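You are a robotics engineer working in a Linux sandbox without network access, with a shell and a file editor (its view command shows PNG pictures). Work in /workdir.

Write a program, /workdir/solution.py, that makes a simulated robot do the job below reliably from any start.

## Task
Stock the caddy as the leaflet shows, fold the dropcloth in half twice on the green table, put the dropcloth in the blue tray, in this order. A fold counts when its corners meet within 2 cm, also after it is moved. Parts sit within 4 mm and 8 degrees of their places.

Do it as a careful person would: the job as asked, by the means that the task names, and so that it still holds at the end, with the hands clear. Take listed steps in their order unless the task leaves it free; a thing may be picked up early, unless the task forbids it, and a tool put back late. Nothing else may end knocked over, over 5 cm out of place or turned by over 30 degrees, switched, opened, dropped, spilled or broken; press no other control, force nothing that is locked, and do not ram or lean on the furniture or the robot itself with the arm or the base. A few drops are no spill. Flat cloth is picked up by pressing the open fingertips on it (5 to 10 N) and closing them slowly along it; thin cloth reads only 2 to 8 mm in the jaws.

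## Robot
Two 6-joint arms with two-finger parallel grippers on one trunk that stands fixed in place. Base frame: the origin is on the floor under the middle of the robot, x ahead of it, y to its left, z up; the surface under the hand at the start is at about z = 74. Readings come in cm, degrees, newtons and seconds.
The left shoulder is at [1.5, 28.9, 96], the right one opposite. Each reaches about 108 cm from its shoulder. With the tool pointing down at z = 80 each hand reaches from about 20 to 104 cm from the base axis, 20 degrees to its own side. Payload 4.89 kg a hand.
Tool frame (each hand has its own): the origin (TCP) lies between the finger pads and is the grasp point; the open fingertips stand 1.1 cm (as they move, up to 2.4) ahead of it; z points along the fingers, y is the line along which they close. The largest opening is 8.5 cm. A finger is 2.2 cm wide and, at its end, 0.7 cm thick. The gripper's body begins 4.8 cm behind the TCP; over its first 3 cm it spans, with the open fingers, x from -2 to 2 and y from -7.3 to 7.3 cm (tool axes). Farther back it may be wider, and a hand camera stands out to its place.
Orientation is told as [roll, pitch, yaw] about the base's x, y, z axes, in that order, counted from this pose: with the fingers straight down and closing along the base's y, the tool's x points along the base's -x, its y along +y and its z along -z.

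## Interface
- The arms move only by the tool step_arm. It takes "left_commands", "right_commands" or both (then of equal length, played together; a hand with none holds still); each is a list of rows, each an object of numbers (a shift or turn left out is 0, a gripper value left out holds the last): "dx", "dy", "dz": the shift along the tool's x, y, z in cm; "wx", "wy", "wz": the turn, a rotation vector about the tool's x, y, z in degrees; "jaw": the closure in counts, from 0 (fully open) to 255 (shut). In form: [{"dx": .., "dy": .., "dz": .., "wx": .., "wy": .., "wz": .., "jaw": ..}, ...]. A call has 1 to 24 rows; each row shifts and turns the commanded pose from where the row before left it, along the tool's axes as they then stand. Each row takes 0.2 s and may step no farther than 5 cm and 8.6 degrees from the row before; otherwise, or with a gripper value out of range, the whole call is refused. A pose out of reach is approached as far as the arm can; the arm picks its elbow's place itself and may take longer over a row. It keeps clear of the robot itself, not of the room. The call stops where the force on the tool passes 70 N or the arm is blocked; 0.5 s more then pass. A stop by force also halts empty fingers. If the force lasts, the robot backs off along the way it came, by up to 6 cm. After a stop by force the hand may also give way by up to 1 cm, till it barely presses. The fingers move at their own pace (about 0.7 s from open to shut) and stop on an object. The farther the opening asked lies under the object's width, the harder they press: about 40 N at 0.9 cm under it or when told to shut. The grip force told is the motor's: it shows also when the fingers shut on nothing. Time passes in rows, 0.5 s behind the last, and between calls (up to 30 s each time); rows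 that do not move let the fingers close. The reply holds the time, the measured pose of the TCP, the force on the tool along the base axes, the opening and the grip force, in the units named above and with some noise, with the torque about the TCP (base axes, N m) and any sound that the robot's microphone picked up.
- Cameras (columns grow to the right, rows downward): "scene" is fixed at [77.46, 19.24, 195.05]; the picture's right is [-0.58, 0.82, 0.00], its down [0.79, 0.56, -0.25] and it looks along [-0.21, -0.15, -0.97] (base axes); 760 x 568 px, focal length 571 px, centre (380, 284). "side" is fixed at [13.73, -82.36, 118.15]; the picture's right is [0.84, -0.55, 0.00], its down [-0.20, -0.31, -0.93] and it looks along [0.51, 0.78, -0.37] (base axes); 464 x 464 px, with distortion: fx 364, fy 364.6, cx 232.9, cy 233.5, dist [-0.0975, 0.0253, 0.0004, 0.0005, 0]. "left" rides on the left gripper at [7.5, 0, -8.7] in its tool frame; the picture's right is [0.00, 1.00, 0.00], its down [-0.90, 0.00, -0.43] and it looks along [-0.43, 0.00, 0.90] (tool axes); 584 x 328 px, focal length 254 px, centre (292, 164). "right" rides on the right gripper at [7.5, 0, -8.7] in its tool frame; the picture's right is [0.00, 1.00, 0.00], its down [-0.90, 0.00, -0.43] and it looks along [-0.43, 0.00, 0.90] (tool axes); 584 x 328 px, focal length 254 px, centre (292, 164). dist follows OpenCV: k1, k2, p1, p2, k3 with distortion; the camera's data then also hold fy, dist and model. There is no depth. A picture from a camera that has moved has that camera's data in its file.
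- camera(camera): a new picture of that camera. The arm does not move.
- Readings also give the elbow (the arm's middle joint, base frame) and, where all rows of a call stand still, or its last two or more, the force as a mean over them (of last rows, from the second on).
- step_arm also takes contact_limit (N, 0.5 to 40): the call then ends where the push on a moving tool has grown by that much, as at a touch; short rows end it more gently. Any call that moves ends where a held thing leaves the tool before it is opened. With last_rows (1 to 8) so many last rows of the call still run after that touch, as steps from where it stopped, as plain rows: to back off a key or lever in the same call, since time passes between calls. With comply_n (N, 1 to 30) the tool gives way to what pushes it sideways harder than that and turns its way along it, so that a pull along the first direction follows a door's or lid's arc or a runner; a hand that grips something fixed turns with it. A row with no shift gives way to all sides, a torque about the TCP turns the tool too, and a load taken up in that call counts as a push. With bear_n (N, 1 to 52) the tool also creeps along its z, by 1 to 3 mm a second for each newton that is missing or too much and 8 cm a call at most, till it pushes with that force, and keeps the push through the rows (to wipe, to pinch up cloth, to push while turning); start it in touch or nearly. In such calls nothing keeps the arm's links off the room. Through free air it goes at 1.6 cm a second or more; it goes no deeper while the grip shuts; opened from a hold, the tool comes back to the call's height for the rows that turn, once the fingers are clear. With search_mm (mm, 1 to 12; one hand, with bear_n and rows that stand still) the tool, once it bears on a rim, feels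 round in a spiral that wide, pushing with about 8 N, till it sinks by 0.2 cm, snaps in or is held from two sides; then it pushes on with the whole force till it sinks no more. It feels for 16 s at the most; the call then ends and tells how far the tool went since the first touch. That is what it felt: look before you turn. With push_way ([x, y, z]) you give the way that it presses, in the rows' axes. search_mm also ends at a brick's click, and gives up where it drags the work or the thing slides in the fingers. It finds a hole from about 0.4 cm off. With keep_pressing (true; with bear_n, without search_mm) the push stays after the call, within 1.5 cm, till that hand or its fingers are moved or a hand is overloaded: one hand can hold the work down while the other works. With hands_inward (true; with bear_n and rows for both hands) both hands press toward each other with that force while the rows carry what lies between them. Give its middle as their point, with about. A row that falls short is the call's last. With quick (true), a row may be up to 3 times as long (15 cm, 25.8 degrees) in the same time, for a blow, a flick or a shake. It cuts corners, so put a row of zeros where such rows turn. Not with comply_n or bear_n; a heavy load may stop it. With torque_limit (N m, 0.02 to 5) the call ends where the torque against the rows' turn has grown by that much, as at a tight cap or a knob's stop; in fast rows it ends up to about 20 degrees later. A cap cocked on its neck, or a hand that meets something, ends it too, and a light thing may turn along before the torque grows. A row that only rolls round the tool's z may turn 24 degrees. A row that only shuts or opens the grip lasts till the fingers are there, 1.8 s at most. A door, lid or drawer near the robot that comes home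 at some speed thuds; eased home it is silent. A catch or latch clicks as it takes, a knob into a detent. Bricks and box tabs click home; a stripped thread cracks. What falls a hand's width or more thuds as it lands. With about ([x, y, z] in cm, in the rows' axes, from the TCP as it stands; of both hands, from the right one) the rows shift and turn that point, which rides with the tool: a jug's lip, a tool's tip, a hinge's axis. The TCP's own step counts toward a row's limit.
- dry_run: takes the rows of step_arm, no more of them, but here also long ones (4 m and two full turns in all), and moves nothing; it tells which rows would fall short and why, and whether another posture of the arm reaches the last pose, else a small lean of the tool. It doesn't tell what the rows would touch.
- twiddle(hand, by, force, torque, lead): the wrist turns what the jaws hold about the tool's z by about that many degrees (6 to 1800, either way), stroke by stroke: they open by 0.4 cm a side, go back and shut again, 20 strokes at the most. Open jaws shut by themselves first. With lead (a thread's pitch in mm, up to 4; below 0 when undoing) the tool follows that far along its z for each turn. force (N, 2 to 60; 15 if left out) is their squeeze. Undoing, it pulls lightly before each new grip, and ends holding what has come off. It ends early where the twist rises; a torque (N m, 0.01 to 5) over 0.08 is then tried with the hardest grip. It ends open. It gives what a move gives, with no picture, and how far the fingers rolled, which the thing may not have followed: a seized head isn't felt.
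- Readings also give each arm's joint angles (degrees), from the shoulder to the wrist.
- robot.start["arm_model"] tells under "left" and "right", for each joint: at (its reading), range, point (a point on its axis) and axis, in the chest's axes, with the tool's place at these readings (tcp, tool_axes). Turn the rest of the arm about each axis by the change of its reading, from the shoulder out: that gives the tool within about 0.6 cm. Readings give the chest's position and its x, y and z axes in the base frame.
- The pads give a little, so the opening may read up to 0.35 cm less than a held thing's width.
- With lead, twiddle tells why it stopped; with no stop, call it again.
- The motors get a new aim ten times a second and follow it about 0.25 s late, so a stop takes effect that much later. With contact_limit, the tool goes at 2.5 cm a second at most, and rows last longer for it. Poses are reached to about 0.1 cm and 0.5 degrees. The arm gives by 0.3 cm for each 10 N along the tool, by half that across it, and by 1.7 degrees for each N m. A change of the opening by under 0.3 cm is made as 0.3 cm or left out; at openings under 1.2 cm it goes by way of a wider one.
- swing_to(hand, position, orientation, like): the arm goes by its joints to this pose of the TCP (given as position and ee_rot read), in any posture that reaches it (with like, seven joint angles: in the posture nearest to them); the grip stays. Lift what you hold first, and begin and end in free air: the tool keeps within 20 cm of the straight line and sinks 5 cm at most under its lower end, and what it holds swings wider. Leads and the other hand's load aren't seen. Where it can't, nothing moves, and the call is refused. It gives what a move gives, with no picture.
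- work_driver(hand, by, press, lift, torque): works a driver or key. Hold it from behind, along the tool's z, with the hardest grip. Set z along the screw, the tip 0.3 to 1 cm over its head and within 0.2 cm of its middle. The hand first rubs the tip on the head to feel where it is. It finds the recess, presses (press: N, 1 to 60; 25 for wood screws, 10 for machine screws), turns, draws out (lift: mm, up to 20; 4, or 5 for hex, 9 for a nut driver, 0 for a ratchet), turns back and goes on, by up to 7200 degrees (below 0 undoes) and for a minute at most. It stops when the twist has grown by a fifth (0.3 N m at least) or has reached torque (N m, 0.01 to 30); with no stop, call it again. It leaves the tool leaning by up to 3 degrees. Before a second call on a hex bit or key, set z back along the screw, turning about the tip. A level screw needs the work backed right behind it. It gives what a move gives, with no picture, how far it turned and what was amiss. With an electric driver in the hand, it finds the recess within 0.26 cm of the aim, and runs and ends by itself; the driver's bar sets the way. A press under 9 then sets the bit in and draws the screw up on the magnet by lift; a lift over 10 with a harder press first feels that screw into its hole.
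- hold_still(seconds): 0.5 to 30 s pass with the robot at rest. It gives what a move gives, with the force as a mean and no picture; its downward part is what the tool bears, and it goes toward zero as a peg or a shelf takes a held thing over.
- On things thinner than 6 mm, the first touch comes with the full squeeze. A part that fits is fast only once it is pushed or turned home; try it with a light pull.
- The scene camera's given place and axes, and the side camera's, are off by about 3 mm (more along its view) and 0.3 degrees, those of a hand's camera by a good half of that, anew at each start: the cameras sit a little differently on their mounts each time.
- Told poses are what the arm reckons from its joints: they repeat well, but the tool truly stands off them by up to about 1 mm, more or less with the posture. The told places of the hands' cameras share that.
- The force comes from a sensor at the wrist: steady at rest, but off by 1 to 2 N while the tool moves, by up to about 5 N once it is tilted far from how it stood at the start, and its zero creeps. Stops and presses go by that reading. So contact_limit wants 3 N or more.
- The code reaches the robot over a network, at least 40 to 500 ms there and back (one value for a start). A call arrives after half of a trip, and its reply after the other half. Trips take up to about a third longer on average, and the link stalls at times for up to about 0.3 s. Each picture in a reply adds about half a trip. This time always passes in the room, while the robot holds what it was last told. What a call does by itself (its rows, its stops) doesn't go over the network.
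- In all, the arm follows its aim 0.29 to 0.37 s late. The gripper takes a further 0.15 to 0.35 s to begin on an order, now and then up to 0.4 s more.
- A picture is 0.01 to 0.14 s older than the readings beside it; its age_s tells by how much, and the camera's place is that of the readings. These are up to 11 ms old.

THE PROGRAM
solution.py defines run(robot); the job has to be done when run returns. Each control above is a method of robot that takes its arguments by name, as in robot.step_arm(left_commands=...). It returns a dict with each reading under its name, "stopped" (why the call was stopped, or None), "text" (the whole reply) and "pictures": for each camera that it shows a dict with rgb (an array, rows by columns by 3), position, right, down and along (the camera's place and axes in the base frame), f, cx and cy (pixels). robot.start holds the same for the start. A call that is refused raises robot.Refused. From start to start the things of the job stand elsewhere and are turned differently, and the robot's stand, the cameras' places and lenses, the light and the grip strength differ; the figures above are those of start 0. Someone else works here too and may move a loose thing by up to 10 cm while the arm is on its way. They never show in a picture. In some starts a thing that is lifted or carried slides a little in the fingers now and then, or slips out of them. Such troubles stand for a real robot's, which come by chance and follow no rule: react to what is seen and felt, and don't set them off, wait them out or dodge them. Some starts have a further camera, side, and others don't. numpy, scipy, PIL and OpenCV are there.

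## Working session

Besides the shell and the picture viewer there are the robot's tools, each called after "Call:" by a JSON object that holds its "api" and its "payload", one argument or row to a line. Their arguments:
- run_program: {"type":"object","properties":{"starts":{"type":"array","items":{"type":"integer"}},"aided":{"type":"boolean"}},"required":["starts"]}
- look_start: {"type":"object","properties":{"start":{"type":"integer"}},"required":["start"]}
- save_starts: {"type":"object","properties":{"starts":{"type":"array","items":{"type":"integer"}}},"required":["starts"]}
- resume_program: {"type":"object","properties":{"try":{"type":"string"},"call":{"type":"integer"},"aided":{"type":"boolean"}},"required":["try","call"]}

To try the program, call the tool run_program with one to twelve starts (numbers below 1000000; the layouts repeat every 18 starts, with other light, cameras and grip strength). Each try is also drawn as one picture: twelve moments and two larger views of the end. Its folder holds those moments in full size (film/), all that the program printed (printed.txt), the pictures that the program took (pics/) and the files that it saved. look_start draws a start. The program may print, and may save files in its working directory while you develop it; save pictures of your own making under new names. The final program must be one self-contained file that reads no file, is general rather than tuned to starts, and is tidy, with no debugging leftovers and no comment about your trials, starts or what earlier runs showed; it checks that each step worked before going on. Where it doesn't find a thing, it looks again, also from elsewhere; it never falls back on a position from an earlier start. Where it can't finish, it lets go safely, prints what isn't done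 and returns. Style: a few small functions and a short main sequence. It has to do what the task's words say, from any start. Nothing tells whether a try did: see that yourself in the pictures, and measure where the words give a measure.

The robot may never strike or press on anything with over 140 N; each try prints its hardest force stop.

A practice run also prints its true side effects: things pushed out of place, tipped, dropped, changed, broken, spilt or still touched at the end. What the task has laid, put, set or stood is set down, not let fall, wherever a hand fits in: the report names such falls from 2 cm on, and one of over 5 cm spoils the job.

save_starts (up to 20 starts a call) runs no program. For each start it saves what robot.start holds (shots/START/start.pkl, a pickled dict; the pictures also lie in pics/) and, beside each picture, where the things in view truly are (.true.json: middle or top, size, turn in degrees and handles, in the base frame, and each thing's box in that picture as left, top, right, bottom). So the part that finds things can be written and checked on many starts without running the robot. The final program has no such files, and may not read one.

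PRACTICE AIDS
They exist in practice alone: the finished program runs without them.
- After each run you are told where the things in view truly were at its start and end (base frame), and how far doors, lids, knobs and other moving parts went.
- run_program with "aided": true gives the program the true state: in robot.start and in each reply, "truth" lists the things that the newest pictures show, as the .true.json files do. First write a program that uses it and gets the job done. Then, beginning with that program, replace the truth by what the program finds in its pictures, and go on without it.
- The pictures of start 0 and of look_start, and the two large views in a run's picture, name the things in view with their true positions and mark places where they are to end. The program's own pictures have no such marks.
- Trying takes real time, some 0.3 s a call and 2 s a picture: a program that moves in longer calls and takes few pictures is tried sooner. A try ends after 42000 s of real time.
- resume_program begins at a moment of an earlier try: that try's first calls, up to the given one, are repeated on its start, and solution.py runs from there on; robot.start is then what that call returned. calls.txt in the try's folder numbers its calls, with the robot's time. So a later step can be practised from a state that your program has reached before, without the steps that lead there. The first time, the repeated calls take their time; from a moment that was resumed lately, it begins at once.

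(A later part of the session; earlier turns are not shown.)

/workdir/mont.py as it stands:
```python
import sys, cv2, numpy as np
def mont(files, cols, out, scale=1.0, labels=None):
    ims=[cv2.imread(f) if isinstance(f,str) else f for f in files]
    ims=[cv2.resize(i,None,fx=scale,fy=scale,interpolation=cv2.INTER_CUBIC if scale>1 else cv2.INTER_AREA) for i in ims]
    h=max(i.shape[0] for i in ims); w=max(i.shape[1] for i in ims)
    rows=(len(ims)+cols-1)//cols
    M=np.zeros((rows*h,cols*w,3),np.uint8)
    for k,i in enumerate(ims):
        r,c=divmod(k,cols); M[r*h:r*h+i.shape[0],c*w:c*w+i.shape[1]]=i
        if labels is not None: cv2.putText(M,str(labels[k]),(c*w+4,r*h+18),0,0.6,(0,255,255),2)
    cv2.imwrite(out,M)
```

View /workdir/v/a.png

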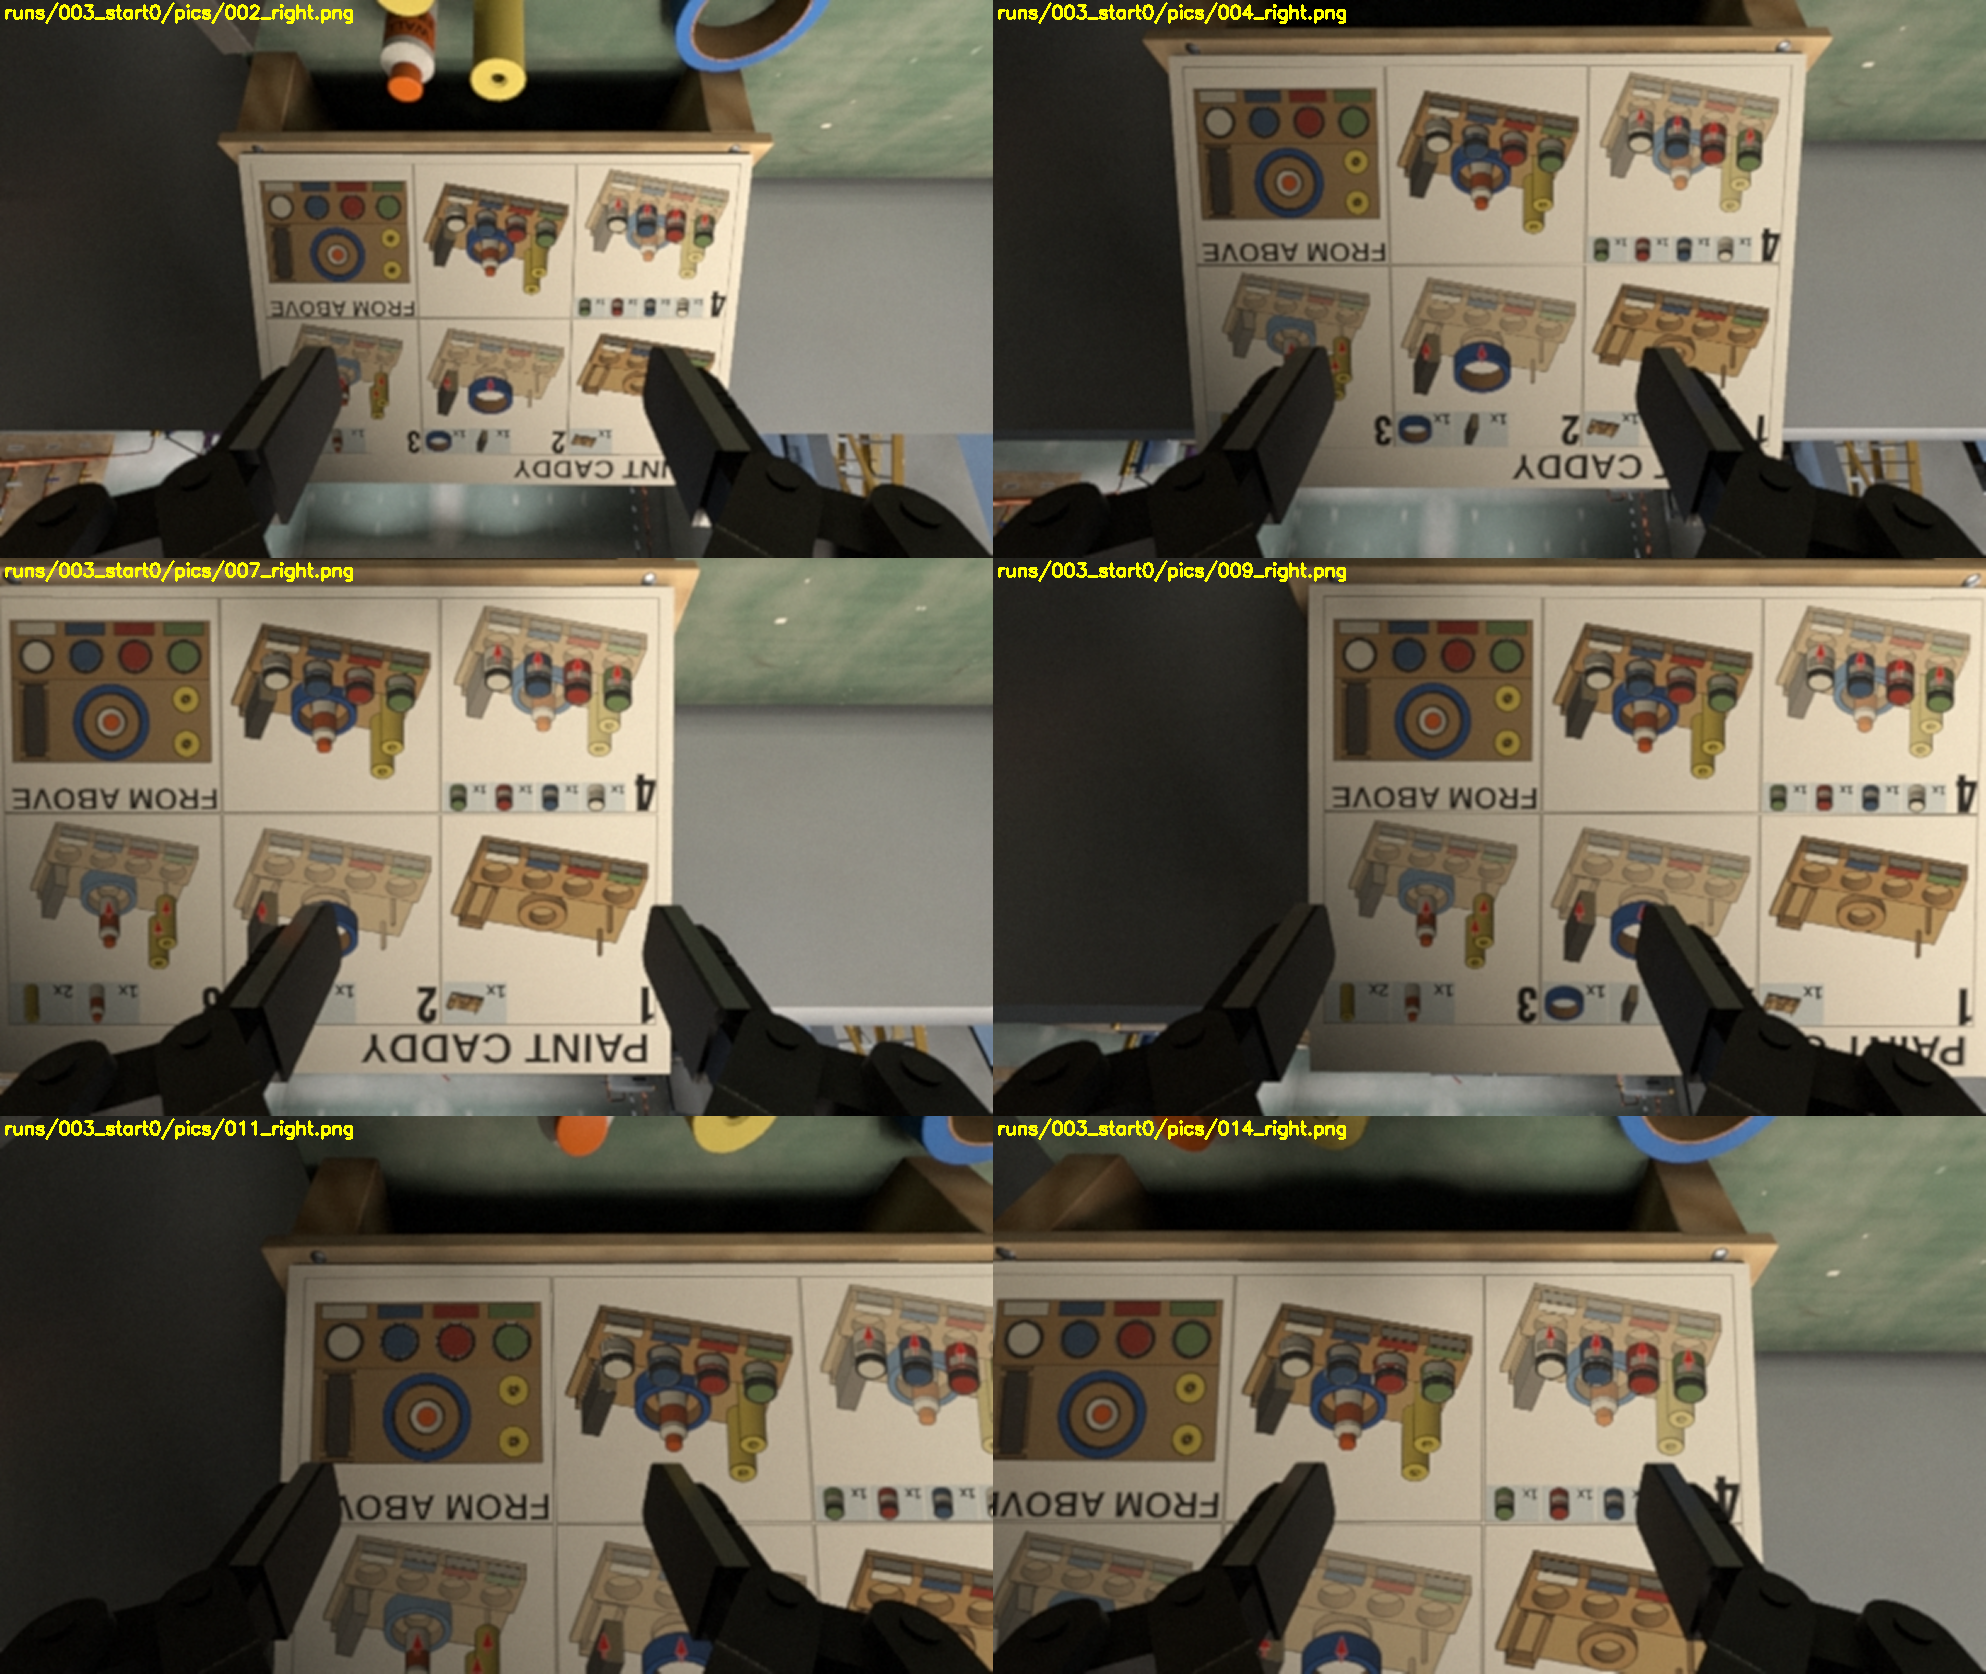

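View /workdir/v/b.png

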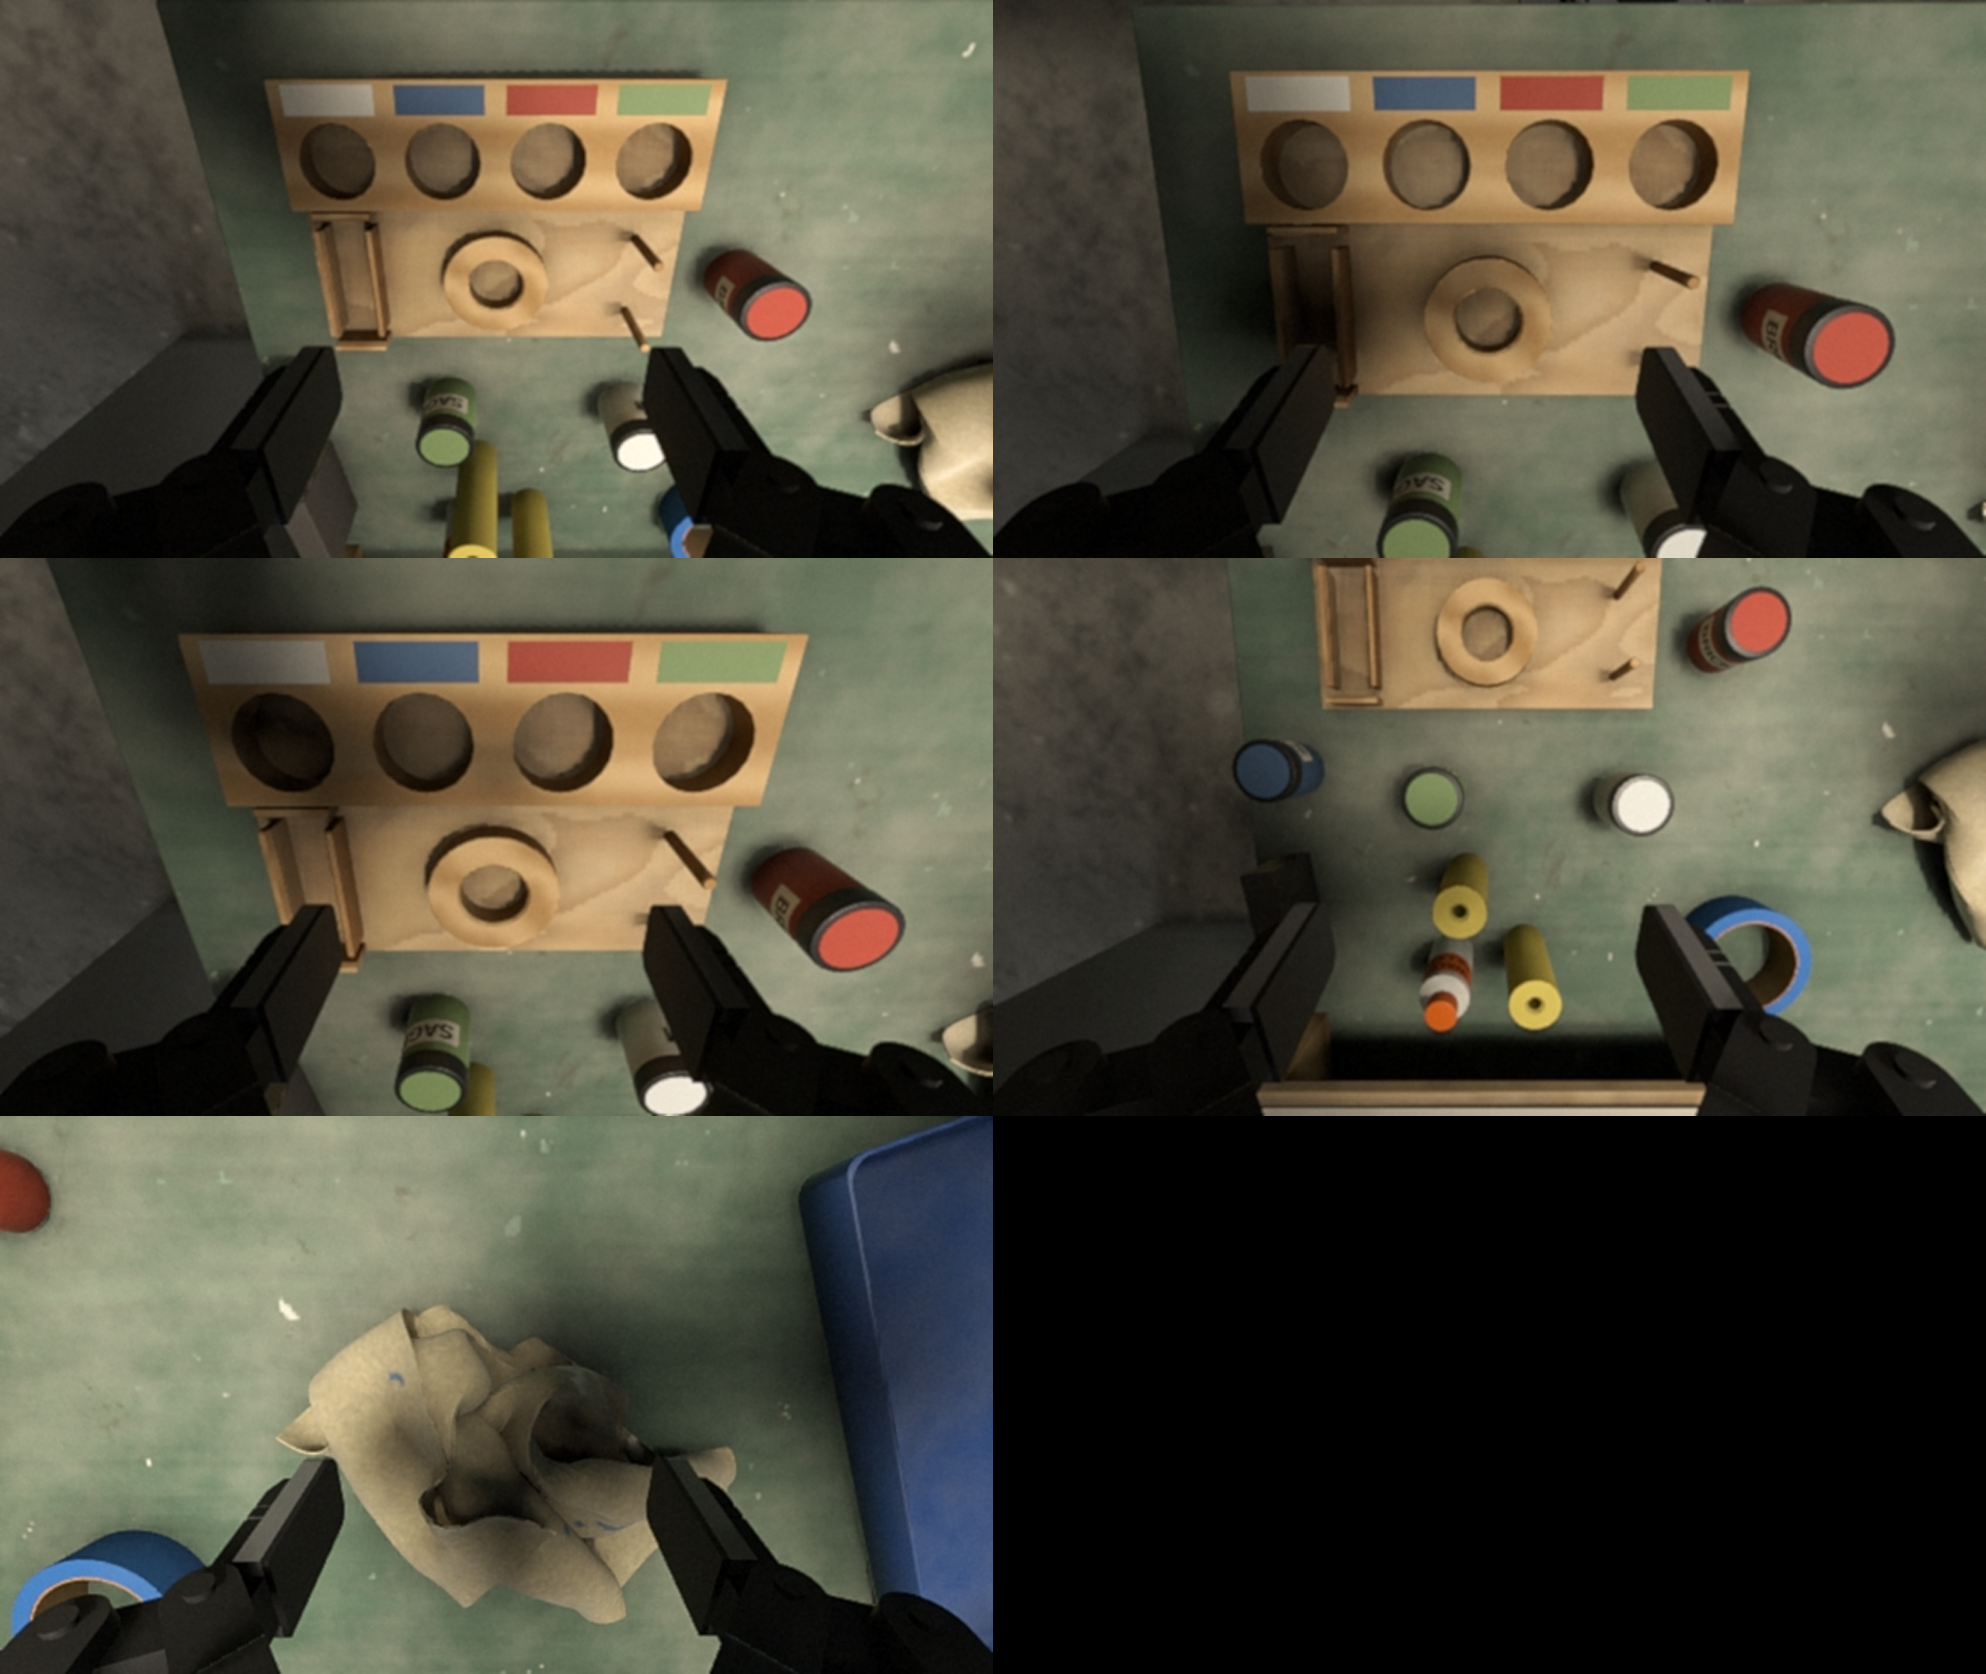

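```bash
cd /workdir; cat > base.py <<'E'
import numpy as np, cv2, time, json
from scipy.spatial.transform import Rotation as Rot
np.set_printoptions(precision=2,suppress=True,linewidth=160)
R0=np.diag([-1.,1.,-1.])
def tool_axes(rpy): return Rot.from_euler('xyz',rpy,degrees=True).as_matrix()@R0
def down(yaw,pitch=0,roll=0): return tool_axes([roll,pitch,yaw])
def row_to(p,R,p1,R1):
    d=R.T@(p1-p); w=np.degrees(Rot.from_matrix(R.T@R1).as_rotvec())
    return dict(zip(('dx','dy','dz','wx','wy','wz'),map(float,(*d,*w))))
def lerp(a,b,t):
    return a[0]+(b[0]-a[0])*t, a[1]@Rot.from_rotvec(Rot.from_matrix(a[1].T@b[1]).as_rotvec()*t).as_matrix()
class Bot:
    def __init__(s,robot):
        s.r=robot; s.last=robot.start
        if 'left_position' not in s.last: s.last=robot.hold_still(seconds=0.5)
        s.cmd={h:s.pose(h) for h in('left','right')}; s.t0=time.time()
    def pose(s,h): return np.array(s.last[h+'_position'],float),tool_axes(s.last[h+'_ee_rot'])
    def log(s,h,tag=''):
        L=s.last; print(tag,h[0],'cmd',s.cmd[h][0],'at',L[h+'_position'],L[h+'_ee_rot'],'F',L[h+'_ft_force'],'w',L[h+'_grip_width'],L[h+'_grip_force'],'t',L['time_s'],round(time.time()-s.t0),L['stopped'] or '')
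    def go(s,goals,step=4.5,jaw={},n=None,quiet=False,**kw):
        goals={h:(np.array(p,float),s.cmd[h][1] if R is None else R) for h,(p,R) in goals.items()}
        if n is None:
            n=1
            for h,(p,R) in goals.items():
                ang=np.degrees(Rot.from_matrix(s.cmd[h][1].T@R).magnitude())
                n=max(n,int(np.ceil(max(np.linalg.norm(p-s.cmd[h][0])/step,ang/8))))
        paths={h:[lerp(s.cmd[h],g,k/n) for k in range(n+1)] for h,g in goals.items()}
        for i in range(0,n,24):
            a={}
            for h,P in paths.items():
                rows=[row_to(*P[k],*P[k+1]) for k in range(i,min(n,i+24))]
                if h in jaw: rows[0]['jaw']=jaw[h]
                a[h+'_commands']=rows; s.cmd[h]=P[min(n,i+24)]
            s.last=s.r.step_arm(**a,**kw)
            if s.last['stopped']:
                for h in goals: s.cmd[h]=s.pose(h)
                break
        if not quiet:
            for h in goals: s.log(h)
        return s.last
    def move(s,h,p,R=None,jaw=None,**kw): return s.go({h:(p,R)},jaw={} if jaw is None else {h:jaw},**kw)
    def by(s,h,d,**kw): return s.move(h,s.cmd[h][0]+np.array(d,float),**kw)
    def rows(s,h,rows,tag='',**kw):
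        s.last=s.r.step_arm(**{h+'_commands':rows},**kw)
        if kw: s.cmd[h]=s.pose(h)
        s.log(h,tag); return s.last
    def jaw(s,h,j): return s.rows(h,[{'jaw':int(j)}],'jaw%d'%j)
    def cam(s,c):
        r=s.r.camera(camera=c); s.cr=r; return r['pictures'][c]
    def cloth(s,c='scene',tag=''):
        s.cam(c)
        for t in s.cr.get('truth',[]):
            if t['name']=='dropcloth': print('CLOTH',tag,t['own_corners'],t['lies_open'],t['top_z']); return np.array(t['own_corners'])
E
cat base.py > solution.py; cat >> solution.py <<'E'
def run(robot):
    b=Bot(robot); h='left'
    print(type(robot.start['truth']))
    b.move(h,[42,24,90],down(0))
    for j in (0,40,80,120,160,200,230,255):
        b.jaw(h,j); b.cam(h)
        b.move(h,[42,24,77.5],down(0))
        r=b.by(h,[0,0,-3],step=0.15,contact_limit=4)
        if j==0: print(r['text'])
        b.rows(h,[{},{},{}],'still')
        b.by(h,[0,0,3])
    b.jaw(h,120)
    c=b.cloth()
    b.move(h,[67.5,30,86],down(0))
    b.cam(h)
    b.move(h,[67.5,30,77.5],down(0))
    r=b.by(h,[0,0,-3],step=0.15,contact_limit=4)
    r=b.rows(h,[{},{}]+[{'jaw':int(j)} for j in np.linspace(130,255,10)]+[{},{}],bear_n=7); print(r['text'])
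    b.cam(h)
    b.by(h,[0,0,10],step=2); b.cloth(); b.cam(h)
    b.move(h,[60,20,110],step=3); b.cloth(); b.cam('side')
    b.move(h,[55,20,140],step=3); b.cloth(); b.cam('side')
    robot.hold_still(seconds=2); b.cloth(); b.cam('side')
    b.move('right',[55,-25,105],down(90,-65)); b.cam('right')
E
```

```text
(no output)
```

Call:
{"api": "run_program", "payload": {
  "starts": [0],
  "aided": true
}}

```text
start 0: the program ran to its end; ended at 114 s after 71 calls; force stops 0; side effects: tk cloth is still touched; picture: runs/004_start0/film.png
truly, at the start (base frame, cm): sage sample pot middle [59.9, -31.9, 76.9], turned -70.0 degrees; brick sample pot middle [48.3, -10.2, 76.9], turned 37.0 degrees; slate sample pot middle [57.9, -43.5, 76.9], turned -97.0 degrees; trim sample pot middle [60.3, -16.9, 76.9], turned -137.0 degrees; mini roller sleeve middle [73.2, -24.8, 79.0], turned -162.0 degrees; mini roller sleeve middle [66.7, -29.7, 79.0], turned 116.0 degrees; painter tape roll middle [73.8, -6.6, 75.8], turned 66.0 degrees; wall filler bottle middle [74.0, -31.1, 79.0], turned -97.0 degrees; sanding block middle [69.6, -43.8, 77.3], turned -82.0 degrees; dropcloth middle [63.3, 17.6, 76.4], its own corners [[59.6, 22.4, 74.1], [62.1, 4.3, 76.0], [65.2, 19.8, 81.4], [68.7, 32.1, 74.1]], 18% lying open; green table top [65.5, 15.0, 74.0], turned -90.0 degrees; blue tray top [59.7, 51.0, 74.4], turned -72.0 degrees; paint caddy middle [44.0, -28.0, 77.0], turned -90.0 degrees; leaflet middle [90.2, -25.0, 97.3], turned -90.0 degrees
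truly, at the end (base frame, cm): sage sample pot middle [59.9, -31.9, 76.9], turned -70.0 degrees; brick sample pot middle [48.3, -10.2, 76.9], turned 37.0 degrees; slate sample pot middle [57.9, -43.5, 76.9], turned -97.0 degrees; trim sample pot middle [60.3, -16.9, 76.9], turned -137.0 degrees; mini roller sleeve middle [73.2, -24.8, 79.0], turned -162.0 degrees; mini roller sleeve middle [66.7, -29.7, 79.0], turned 116.0 degrees; painter tape roll middle [73.8, -6.6, 75.8], turned 66.0 degrees; wall filler bottle middle [74.0, -31.1, 79.0], turned -97.0 degrees; sanding block middle [69.6, -43.8, 77.3], turned -82.0 degrees; dropcloth middle [54.7, 19.4, 112.7], its own corners [[53.9, 23.8, 105.3], [57.0, 15.9, 84.9], [53.2, 25.3, 99.8], [56.3, 20.1, 137.0]], 11% lying open; green table top [65.5, 15.0, 74.0], turned -90.0 degrees; blue tray top [59.7, 51.0, 74.4], turned -72.0 degrees; paint caddy middle [44.0, -28.0, 77.0], turned -90.0 degrees; leaflet middle [90.2, -25.0, 97.3], turned -90.0 degrees
-0.7] w 0.0 32.6 t 75.3 146 
jaw120 l cmd [42.03 24.03 79.45] at [42.03, 24.01, 79.44] [0.0, 0.0, 0.0] F [0.3, 0.3, -0.6] w 4.52 0.0 t 77.3 149 
CLOTH  [[59.6, 22.4, 74.1], [62.1, 4.3, 76.0], [65.2, 19.8, 81.4], [68.7, 32.1, 74.1]] 0.18 82.6
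 l cmd [67.5 30.  86. ] at [67.51, 29.98, 86.02] [0.0, 0.3, 0.0] F [0.1, -0.2, 0.0] w 4.52 0.1 t 80.0 156 
 l cmd [67.5 30.  77.5] at [67.45, 29.93, 77.55] [0.0, 0.1, 0.0] F [0.3, 0.1, -0.2] w 4.52 0.1 t 81.8 161 
 l cmd [67.5  29.92 76.53] at [67.5, 29.92, 76.53] [-0.1, 0.0, 0.0] F [0.3, 0.7, 1.4] w 4.52 0.5 t 84.6 177 stopped in row 10 (left hand): the force on the tool changed by as much as was asked; the commanded pose now lies on the row's line, as far along as the tool got
 l cmd [67.58 30.   76.74] at [67.58, 30.0, 76.74] [0.0, 0.0, -0.2] F [-0.7, 0.7, 6.8] w 0.52 5.3 t 94.6 240 
time_s: 94.6
left_position: [67.58, 30.0, 76.74]
left_ee_rot: [0.0, 0.0, -0.2]
left_ft_force: [-0.7, 0.7, 6.8]
left_mean force: [-0.54, -0.05, 6.96]
left_moment: [-0.01, 0.07, -0.02]
left_grip_width: 0.52
left_grip_force: 5.3
left_joint angles: [-1.3, 36.4, 0.0, 101.9, 138.2, 90.0, -1.5]
left_elbow: [31.21, 41.88, 130.21]
right_position: [56.87, -25.88, 105.45]
right_ee_rot: [0.0, 0.0, 0.0]
right_ft_force: [0.4, -0.5, -0.8]
right_mean force: [0.23, -0.38, -0.87]
right_moment: [0.07, 0.06, 0.0]
right_grip_width: 8.52
right_grip_force: 0.1
right_joint angles: [3.1, 4.7, 0.0, 98.1, 102.8, 90.0, 3.0]
right_elbow: [9.39, -41.11, 138.4]
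left joints allow a turn about the tool's z of: [170.0, -170.0]
chest position: [-0.02, 0.01, 96.01]
chest axes: [[1.0, 0.0, 0.0002], [0.0, 1.0, 0.0001], [-0.0002, -0.0001, 1.0]]
 l cmd [67.58 30.   86.74] at [67.44, 29.97, 86.36] [0.0, 0.1, -0.2] F [1.1, 0.8, -0.1] w 0.32 40.0 t 97.0 257 
CLOTH  [[59.6, 22.5, 74.1], [62.3, 4.2, 75.5], [69.6, 19.3, 80.9], [68.8, 30.1, 83.7]] 0.19 86.2
 l cmd [ 60.  20. 110.] at [59.88, 20.02, 109.57] [0.0, 0.1, -0.2] F [0.9, 0.9, -0.9] w 0.32 39.4 t 100.7 288 
CLOTH  [[59.1, 23.5, 75.3], [64.9, 6.7, 75.7], [67.5, 23.3, 80.1], [61.3, 20.1, 106.9]] 0.13 109.4
 l cmd [ 55.  20. 140.] at [54.92, 19.98, 139.62] [0.0, 0.1, -0.2] F [0.1, 0.1, -1.0] w 0.32 39.9 t 104.8 333 
CLOTH  [[54.0, 23.7, 105.3], [56.8, 15.3, 85.0], [53.1, 24.8, 99.8], [56.3, 20.1, 137.0]] 0.1 139.5
CLOTH  [[53.8, 23.9, 105.3], [57.0, 16.0, 84.9], [52.9, 25.0, 99.9], [56.3, 20.1, 137.0]] 0.11 139.5
 r cmd [ 55. -25. 105.] at [55.02, -25.04, 105.06] [-0.2, -65.0, 89.8] F [-0.6, 2.8, -1.9] w 8.52 0.1 t 113.2 407
```

```bash
cd /workdir; head -c 6500 runs/004_start0/printed.txt | grep -v "^right\|^left_\|^chest" | cut -c1-170; ls runs/004_start0/pics | grep png
```

```text
<class 'list'>
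 l cmd [42. 24. 90.] at [41.97, 24.03, 89.96] [-0.1, -0.2, 0.0] F [0.7, 0.1, 0.3] w 8.52 0.0 t 1.9 4 
jaw0 l cmd [42. 24. 90.] at [41.99, 23.99, 89.97] [0.0, -0.1, 0.0] F [1.0, 0.4, 0.1] w 8.52 0.0 t 3.0 6 
 l cmd [42.  24.  77.5] at [41.98, 24.0, 77.51] [0.0, 0.0, 0.0] F [0.6, -0.6, 0.7] w 8.52 0.1 t 5.1 10 
 l cmd [41.96 24.   75.13] at [41.96, 24.0, 75.13] [0.0, 0.0, 0.0] F [0.4, 0.0, 0.6] w 8.52 0.2 t 9.6 19 stopped in row 18 (left hand): the force on the tool changed by a
time_s: 9.6
left joints allow a turn about the tool's z of: [180.0, -160.0]
stopped in row 18 (left hand): the force on the tool changed by as much as was asked; the commanded pose now lies on the row's line, as far along as the tool got
still l cmd [41.96 24.   75.13] at [41.96, 24.0, 75.13] [0.0, -0.1, 0.0] F [0.5, 0.3, 0.4] w 8.52 0.2 t 11.2 22 
 l cmd [41.96 24.   78.13] at [41.93, 24.02, 78.12] [0.0, -0.1, 0.0] F [0.0, 1.2, -0.2] w 8.52 0.1 t 12.5 25 
jaw40 l cmd [41.96 24.   78.13] at [41.95, 24.02, 78.11] [0.0, -0.1, 0.0] F [-0.4, 0.9, -0.5] w 7.24 0.0 t 14.1 28 
 l cmd [42.  24.  77.5] at [41.96, 24.03, 77.46] [0.0, 0.0, 0.0] F [0.0, 0.0, 0.3] w 7.24 0.2 t 15.7 31 
 l cmd [41.95 24.   75.6 ] at [41.95, 24.0, 75.6] [0.0, -0.1, 0.0] F [0.9, -0.2, 1.2] w 7.24 0.3 t 19.5 38 stopped in row 15 (left hand): the force on the tool changed by
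still l cmd [41.95 24.   75.6 ] at [41.95, 24.0, 75.6] [0.0, -0.1, 0.0] F [0.8, 0.1, 1.1] w 7.24 0.4 t 21.1 42 
 l cmd [41.95 24.   78.6 ] at [41.98, 24.0, 78.6] [0.0, -0.1, 0.0] F [-0.1, 0.1, -0.3] w 7.24 0.0 t 22.2 44 
jaw80 l cmd [41.95 24.   78.6 ] at [42.0, 24.0, 78.61] [0.0, -0.1, 0.0] F [0.4, 0.4, -0.2] w 5.84 0.1 t 23.8 47 
 l cmd [42.  24.  77.5] at [42.01, 24.01, 77.55] [0.0, -0.1, 0.0] F [0.2, 0.7, 0.2] w 5.84 0.0 t 25.5 51 
 l cmd [42.   24.01 75.97] at [42.0, 24.01, 75.97] [0.0, -0.1, 0.0] F [0.2, -0.1, 0.6] w 5.84 0.0 t 28.8 58 stopped in row 13 (left hand): the force on the tool changed b
still l cmd [42.   24.01 75.97] at [42.0, 24.01, 75.97] [0.0, -0.1, 0.0] F [0.3, 0.2, 0.5] w 5.84 0.2 t 30.4 60 
 l cmd [42.   24.01 78.97] at [42.0, 23.96, 78.97] [0.0, -0.1, 0.0] F [-0.2, 0.0, -0.7] w 5.84 0.0 t 31.6 62 
jaw120 l cmd [42.   24.01 78.97] at [42.02, 23.97, 78.97] [0.0, -0.1, 0.0] F [0.3, -0.4, -0.9] w 4.52 0.2 t 33.4 66 
 l cmd [42.  24.  77.5] at [42.04, 23.97, 77.46] [0.0, 0.0, 0.0] F [0.0, -0.6, 0.1] w 4.52 0.1 t 35.0 69 
 l cmd [42.04 23.99 76.24] at [42.04, 23.99, 76.24] [0.0, 0.1, 0.0] F [1.0, -0.3, 0.7] w 4.52 0.1 t 38.0 74 stopped in row 11 (left hand): the force on the tool changed b
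still l cmd [42.04 23.99 76.24] at [42.04, 23.99, 76.24] [0.0, 0.1, 0.0] F [0.9, -0.4, 0.5] w 4.52 0.0 t 39.6 77 
 l cmd [42.04 23.99 79.24] at [42.05, 23.98, 79.24] [0.0, 0.0, 0.0] F [-0.6, 0.4, -0.6] w 4.52 0.1 t 40.8 79 
jaw160 l cmd [42.04 23.99 79.24] at [42.06, 23.98, 79.24] [0.0, 0.1, 0.0] F [-0.5, 0.2, -0.3] w 3.12 0.1 t 42.4 82 
 l cmd [42.  24.  77.5] at [42.05, 23.97, 77.45] [0.0, 0.1, 0.0] F [0.3, 0.4, 0.0] w 3.12 0.1 t 44.1 85 
 l cmd [42.04 23.98 76.38] at [42.04, 23.98, 76.38] [0.0, 0.1, 0.0] F [0.1, 0.1, 0.7] w 3.12 0.0 t 46.8 90 stopped in row 10 (left hand): the force on the tool changed by
still l cmd [42.04 23.98 76.38] at [42.05, 23.98, 76.38] [0.0, 0.1, 0.0] F [0.3, 0.0, 0.6] w 3.12 0.0 t 48.4 93 
 l cmd [42.04 23.98 79.38] at [42.04, 23.99, 79.35] [0.0, 0.0, 0.0] F [-0.1, 0.1, -0.5] w 3.12 0.0 t 49.5 95 
jaw200 l cmd [42.04 23.98 79.38] at [42.05, 23.99, 79.35] [0.0, 0.1, 0.0] F [0.1, 0.2, -0.4] w 1.84 0.0 t 51.1 98 
 l cmd [42.  24.  77.5] at [42.03, 24.08, 77.54] [0.0, 0.1, 0.0] F [0.7, -0.6, 0.4] w 1.84 0.0 t 52.7 101 
 l cmd [41.99 24.06 76.47] at [41.99, 24.06, 76.47] [0.0, 0.1, 0.0] F [0.4, 0.0, 0.7] w 1.84 0.1 t 55.5 105 stopped in row 10 (left hand): the force on the tool changed b
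still l cmd [41.99 24.06 76.47] at [41.99, 24.06, 76.47] [0.0, 0.1, 0.0] F [0.3, 0.0, 0.4] w 1.84 0.1 t 57.0 108 
 l cmd [41.99 24.06 79.47] at [41.97, 24.05, 79.46] [0.0, 0.0, 0.0] F [0.6, -0.1, -0.4] w 1.84 0.0 t 58.2 110 
jaw230 l cmd [41.99 24.06 79.47] at [41.97, 24.04, 79.46] [0.0, 0.0, 0.0] F [0.3, -0.2, -0.5] w 0.88 0.0 t 59.5 112 
 l cmd [42.  24.  77.5] at [41.95, 23.96, 77.47] [0.0, 0.1, 0.0] F [0.8, 0.1, 0.2] w 0.88 0.0 t 61.2 116 
 l cmd [41.96 23.94 76.5 ] at [41.96, 23.94, 76.5] [0.0, 0.0, 0.0] F [0.6, -0.3, 0.2] w 0.88 0.1 t 63.8 121 stopped in row 9 (left hand): the force on the tool changed by
still l cmd [41.96 23.94 76.5 ] at [41.96, 23.94, 76.5] [0.0, 0.1, 0.0] F [0.5, -0.4, 0.3] w 0.88 0.0 t 65.4 124 
 l cmd [41.96 23.94 79.5 ] at [41.94, 23.92, 79.45] [0.0, 0.0, 0.0] F [0.5, -0.4, -1.1] w 0.88 0.2 t 66.5 126 
jaw255 l cmd [41.96 23.94 79.5 ] at [41.96, 23.92, 79.46] [0.0, 0.0, 0.0] F [0.4, -0.3, -1.0] w 0.0 33.0 t 68.1 130 
 l cmd [42.  24.  77.5] at [42.04, 24.05, 77.48] [0.0, 0.1, 0.0] F [0.0, 0.0, -0.3] w 0.0 32.0 t 69.8 134 
 l cmd [42.03 24.03 76.45] at [42.03, 24.03, 76.45] [0.0, 0.0, 0.0] F [1.0, -0.2, 1.0] w 0.0 32.5 t 72.5 139 stopped in row 10 (left hand): the force on the tool changed 
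still l cmd [42.03 2
000_left.png
000_right.png
000_scene.png
000_side.png
003_left.png
011_left.png
018_left.png
026_left.png
033_left.png
041_left.png
048_left.png
056_left.png
063_scene.png
065_left.png
071_left.png
073_scene.png
074_left.png
076_scene.png
077_side.png
079_scene.png
080_side.png
082_scene.png
083_side.png
085_right.png
```

```bash
cd /workdir; python3 -c "
from mont import *
import glob
f=sorted(glob.glob('runs/004_start0/pics/*_left.png'))[-3:]+sorted(glob.glob('runs/004_start0/pics/*_right.png'))[-1:]+sorted(glob.glob('runs/004_start0/pics/*_side.png'))[-1:]+sorted(glob.glob('runs/004_start0/pics/*_scene.png'))[-1:]
mont(f,3,'v/a.png',0.9)"
```

```text
(no output)
```

View /workdir/v/a.png

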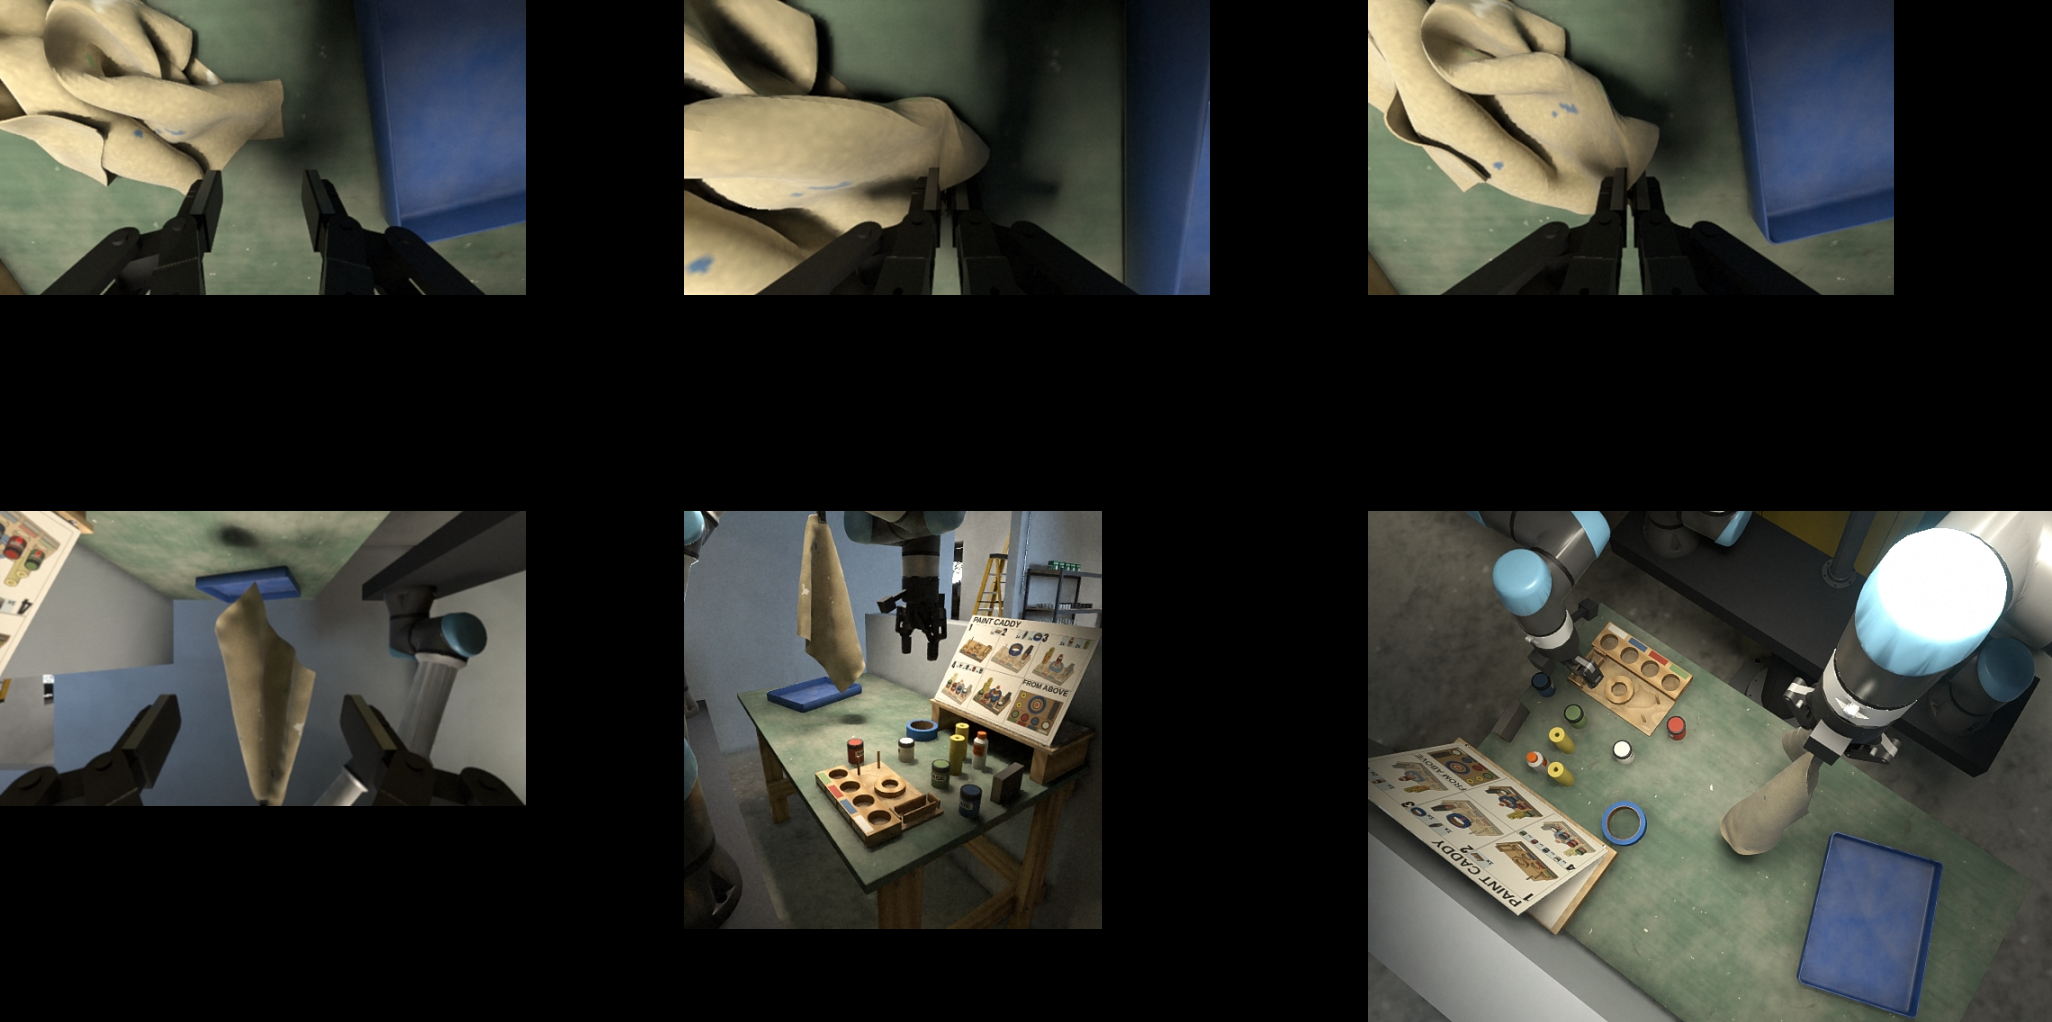

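```bash
cd /workdir
cat >> base.py <<'E'
    def path(s,ways,step=4.0,jaws=None,tag='',**kw):
        # ways: hand -> list of (p,R); all lists equally long
        P={h:[s.cmd[h]] for h in ways}; J={h:{} for h in ways}
        for i in range(len(next(iter(ways.values())))):
            G={h:(np.array(w[i][0],float),P[h][-1][1] if w[i][1] is None else w[i][1]) for h,w in ways.items()}
            st=step[i] if isinstance(step,(list,tuple)) else step
            n=max(1,*[int(np.ceil(max(np.linalg.norm(g[0]-P[h][-1][0])/st,np.degrees(Rot.from_matrix(P[h][-1][1].T@g[1]).magnitude())/8)-1e-6)) for h,g in G.items()])
            for h,g in G.items():
                if len(ways[h][i])>2: J[h][len(P[h])-1]=int(ways[h][i][2])
                a=P[h][-1]; P[h]+=[lerp(a,g,k/n) for k in range(1,n+1)]
        n=len(next(iter(P.values())))-1
        for i in range(0,n,24):
            a={}
            for h in P:
                rows=[row_to(*P[h][k],*P[h][k+1]) for k in range(i,min(n,i+24))]
                for k,j in J[h].items():
                    if i<=k<i+24: rows[k-i]['jaw']=j
                a[h+'_commands']=rows; s.cmd[h]=P[h][min(n,i+24)]
            s.last=s.r.step_arm(**a,**kw)
            if s.last['stopped']:
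                for h in P: s.cmd[h]=s.pose(h)
                break
        for h in P: s.log(h,tag)
        return s.last
def tip(w): return float(np.interp(w,[0,1.84,3.12,4.52,5.84,7.24,8.52],[2.48,2.47,2.38,2.24,1.97,1.6,1.13]))
def counts(w): return int(np.clip(round((8.52-w)/0.0334),0,255))
def V(*a): return np.array(a,float)
def unit(v): v=np.array(v,float); return v/np.linalg.norm(v)
def yaw_for(u,near=0):
    y=np.degrees(np.arctan2(-u[0],u[1])); return (y-near+90)%180-90+near
def pinch(b,targets,w=4.0,press=0.1,n=8,hover=84):
    # targets: hand -> (xy, R)
    b.path({h:[(V(*p,hover),R,counts(w)),(V(*p,74+tip(w)+1.2),R),(V(*p,74+tip(w)-press),R),(V(*p,74+tip(w)-press),R)] for h,(p,R) in targets.items()},step=[4.5,3,0.5,1],tag='down')
    ws=np.linspace(w,0,n+1)[1:]
    b.path({h:[(V(*p,74+tip(x)-press+0.002*k),R,counts(x)) for k,x in enumerate(ws)]+[(V(*p,74+tip(0)-press+0.02),R,255)] for h,(p,R) in targets.items()},tag='shut')
def table_of(robot):
    for t in robot.start['truth']:
        if t['name']=='green table': return t['top'][:2]
E
cat base.py > solution.py; cat >> solution.py <<'E'
def run(robot):
    b=Bot(robot); tx,ty=table_of(robot); L,R='left','right'
    c=b.cloth()
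    u=unit((c[1]-c[3])[:2])
    pinch(b,{L:(c[3,:2]+1.7*u,down(yaw_for(u)))})
    p=b.cmd[L][0]
    b.path({L:[(p+V(0,0,8),None),(V(tx-10,ty-2,110),down(0)),(V(tx-10,ty-10,135),None)]},step=[2,4.5,4.5],tag='lift')
    b.cloth(tag='hang'); b.cam('side')
    b.path({L:[(V(tx-10,ty-10,129),None),(V(tx-10,ty+24,101),None)]},step=3,tag='kite')
    c=b.cloth(tag='kite')
    u=V(0,1)
    b.move(R,V(*(c[1,:2]+1.7*u),90),down(0)); b.cam(R)
    pinch(b,{R:(c[1,:2]+1.7*u,down(0))})
    p=b.cmd[R][0]; x=tx-22; yc=ty+3
    b.path({R:[(p+V(0,0,6),None),(V(x,yc-21,108),None)],L:[(b.cmd[L][0],None),(V(x,yc+21,108),None)]},step=[2,4],tag='diag')
    for sep in (45,47,49):
        b.path({R:[(V(x,yc-sep/2,108),None)],L:[(V(x,yc+sep/2,108),None)]},tag='sep%d'%sep)
    b.cloth(tag='diag'); b.cam('side')
    sep=48
    b.path({R:[(V(x,yc-sep/2,102),None),(V(x+30,yc-sep/2,78),None)],L:[(V(x,yc+sep/2,102),None),(V(x+30,yc+sep/2,83),None)]},step=3,tag='lay')
    p=b.cmd[R][0]
    b.path({R:[(p,None,counts(4)),(p+V(0,0,12),None)]},tag='rel')
    c=b.cloth(tag='tri')
    u=V(1,0)
    b.move(R,V(*(c[0,:2]+1.7*u),90),down(90)); b.cam(R)
    pinch(b,{R:(c[0,:2]+1.7*u,down(90))})
    p=b.cmd[R][0]; x=tx-28; yc=ty+1; sep=29
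    b.path({R:[(p+V(0,0,6),None),(V(tx-18,yc-sep/2+2,104),down(45)),(V(x,yc-sep/2,122),down(45))],L:[(b.cmd[L][0]+V(0,-2,3),None),(V(tx-14,yc+sep/2-2,104),down(-45)),(V(x,yc+sep/2,122),down(-45))]},step=[2,4,4],tag='edge')
    b.cloth(tag='edge'); b.cam('side')
    b.path({R:[(V(x,yc-sep/2,114),None),(V(x+38,yc-sep/2,79),None),(V(x+42,yc-sep/2,77),None)],L:[(V(x,yc+sep/2,114),None),(V(x+38,yc+sep/2,79),None),(V(x+42,yc+sep/2,77),None)]},step=3,tag='flat')
    b.cloth(tag='held flat'); b.cam(L); b.cam(R)
    b.path({h:[(b.cmd[h][0],None,counts(5)),(b.cmd[h][0]+V(0,0,12),None)] for h in (L,R)},tag='rel')
    b.cam(L); b.cam(R)
    b.path({L:[(V(tx-10,ty+42,105),down(0))],R:[(V(tx-10,ty-42,105),down(0))]})
    c=b.cloth(tag='flat'); print(np.linalg.norm(c-np.roll(c,1,0),axis=1)); b.cam('side')
E
sed -i "s/    def cam(s,c):/    def cam(s,c):\n        if c=='side' and c not in s.r.start['pictures']: return/" base.py solution.py
```

```text
(no output)
```

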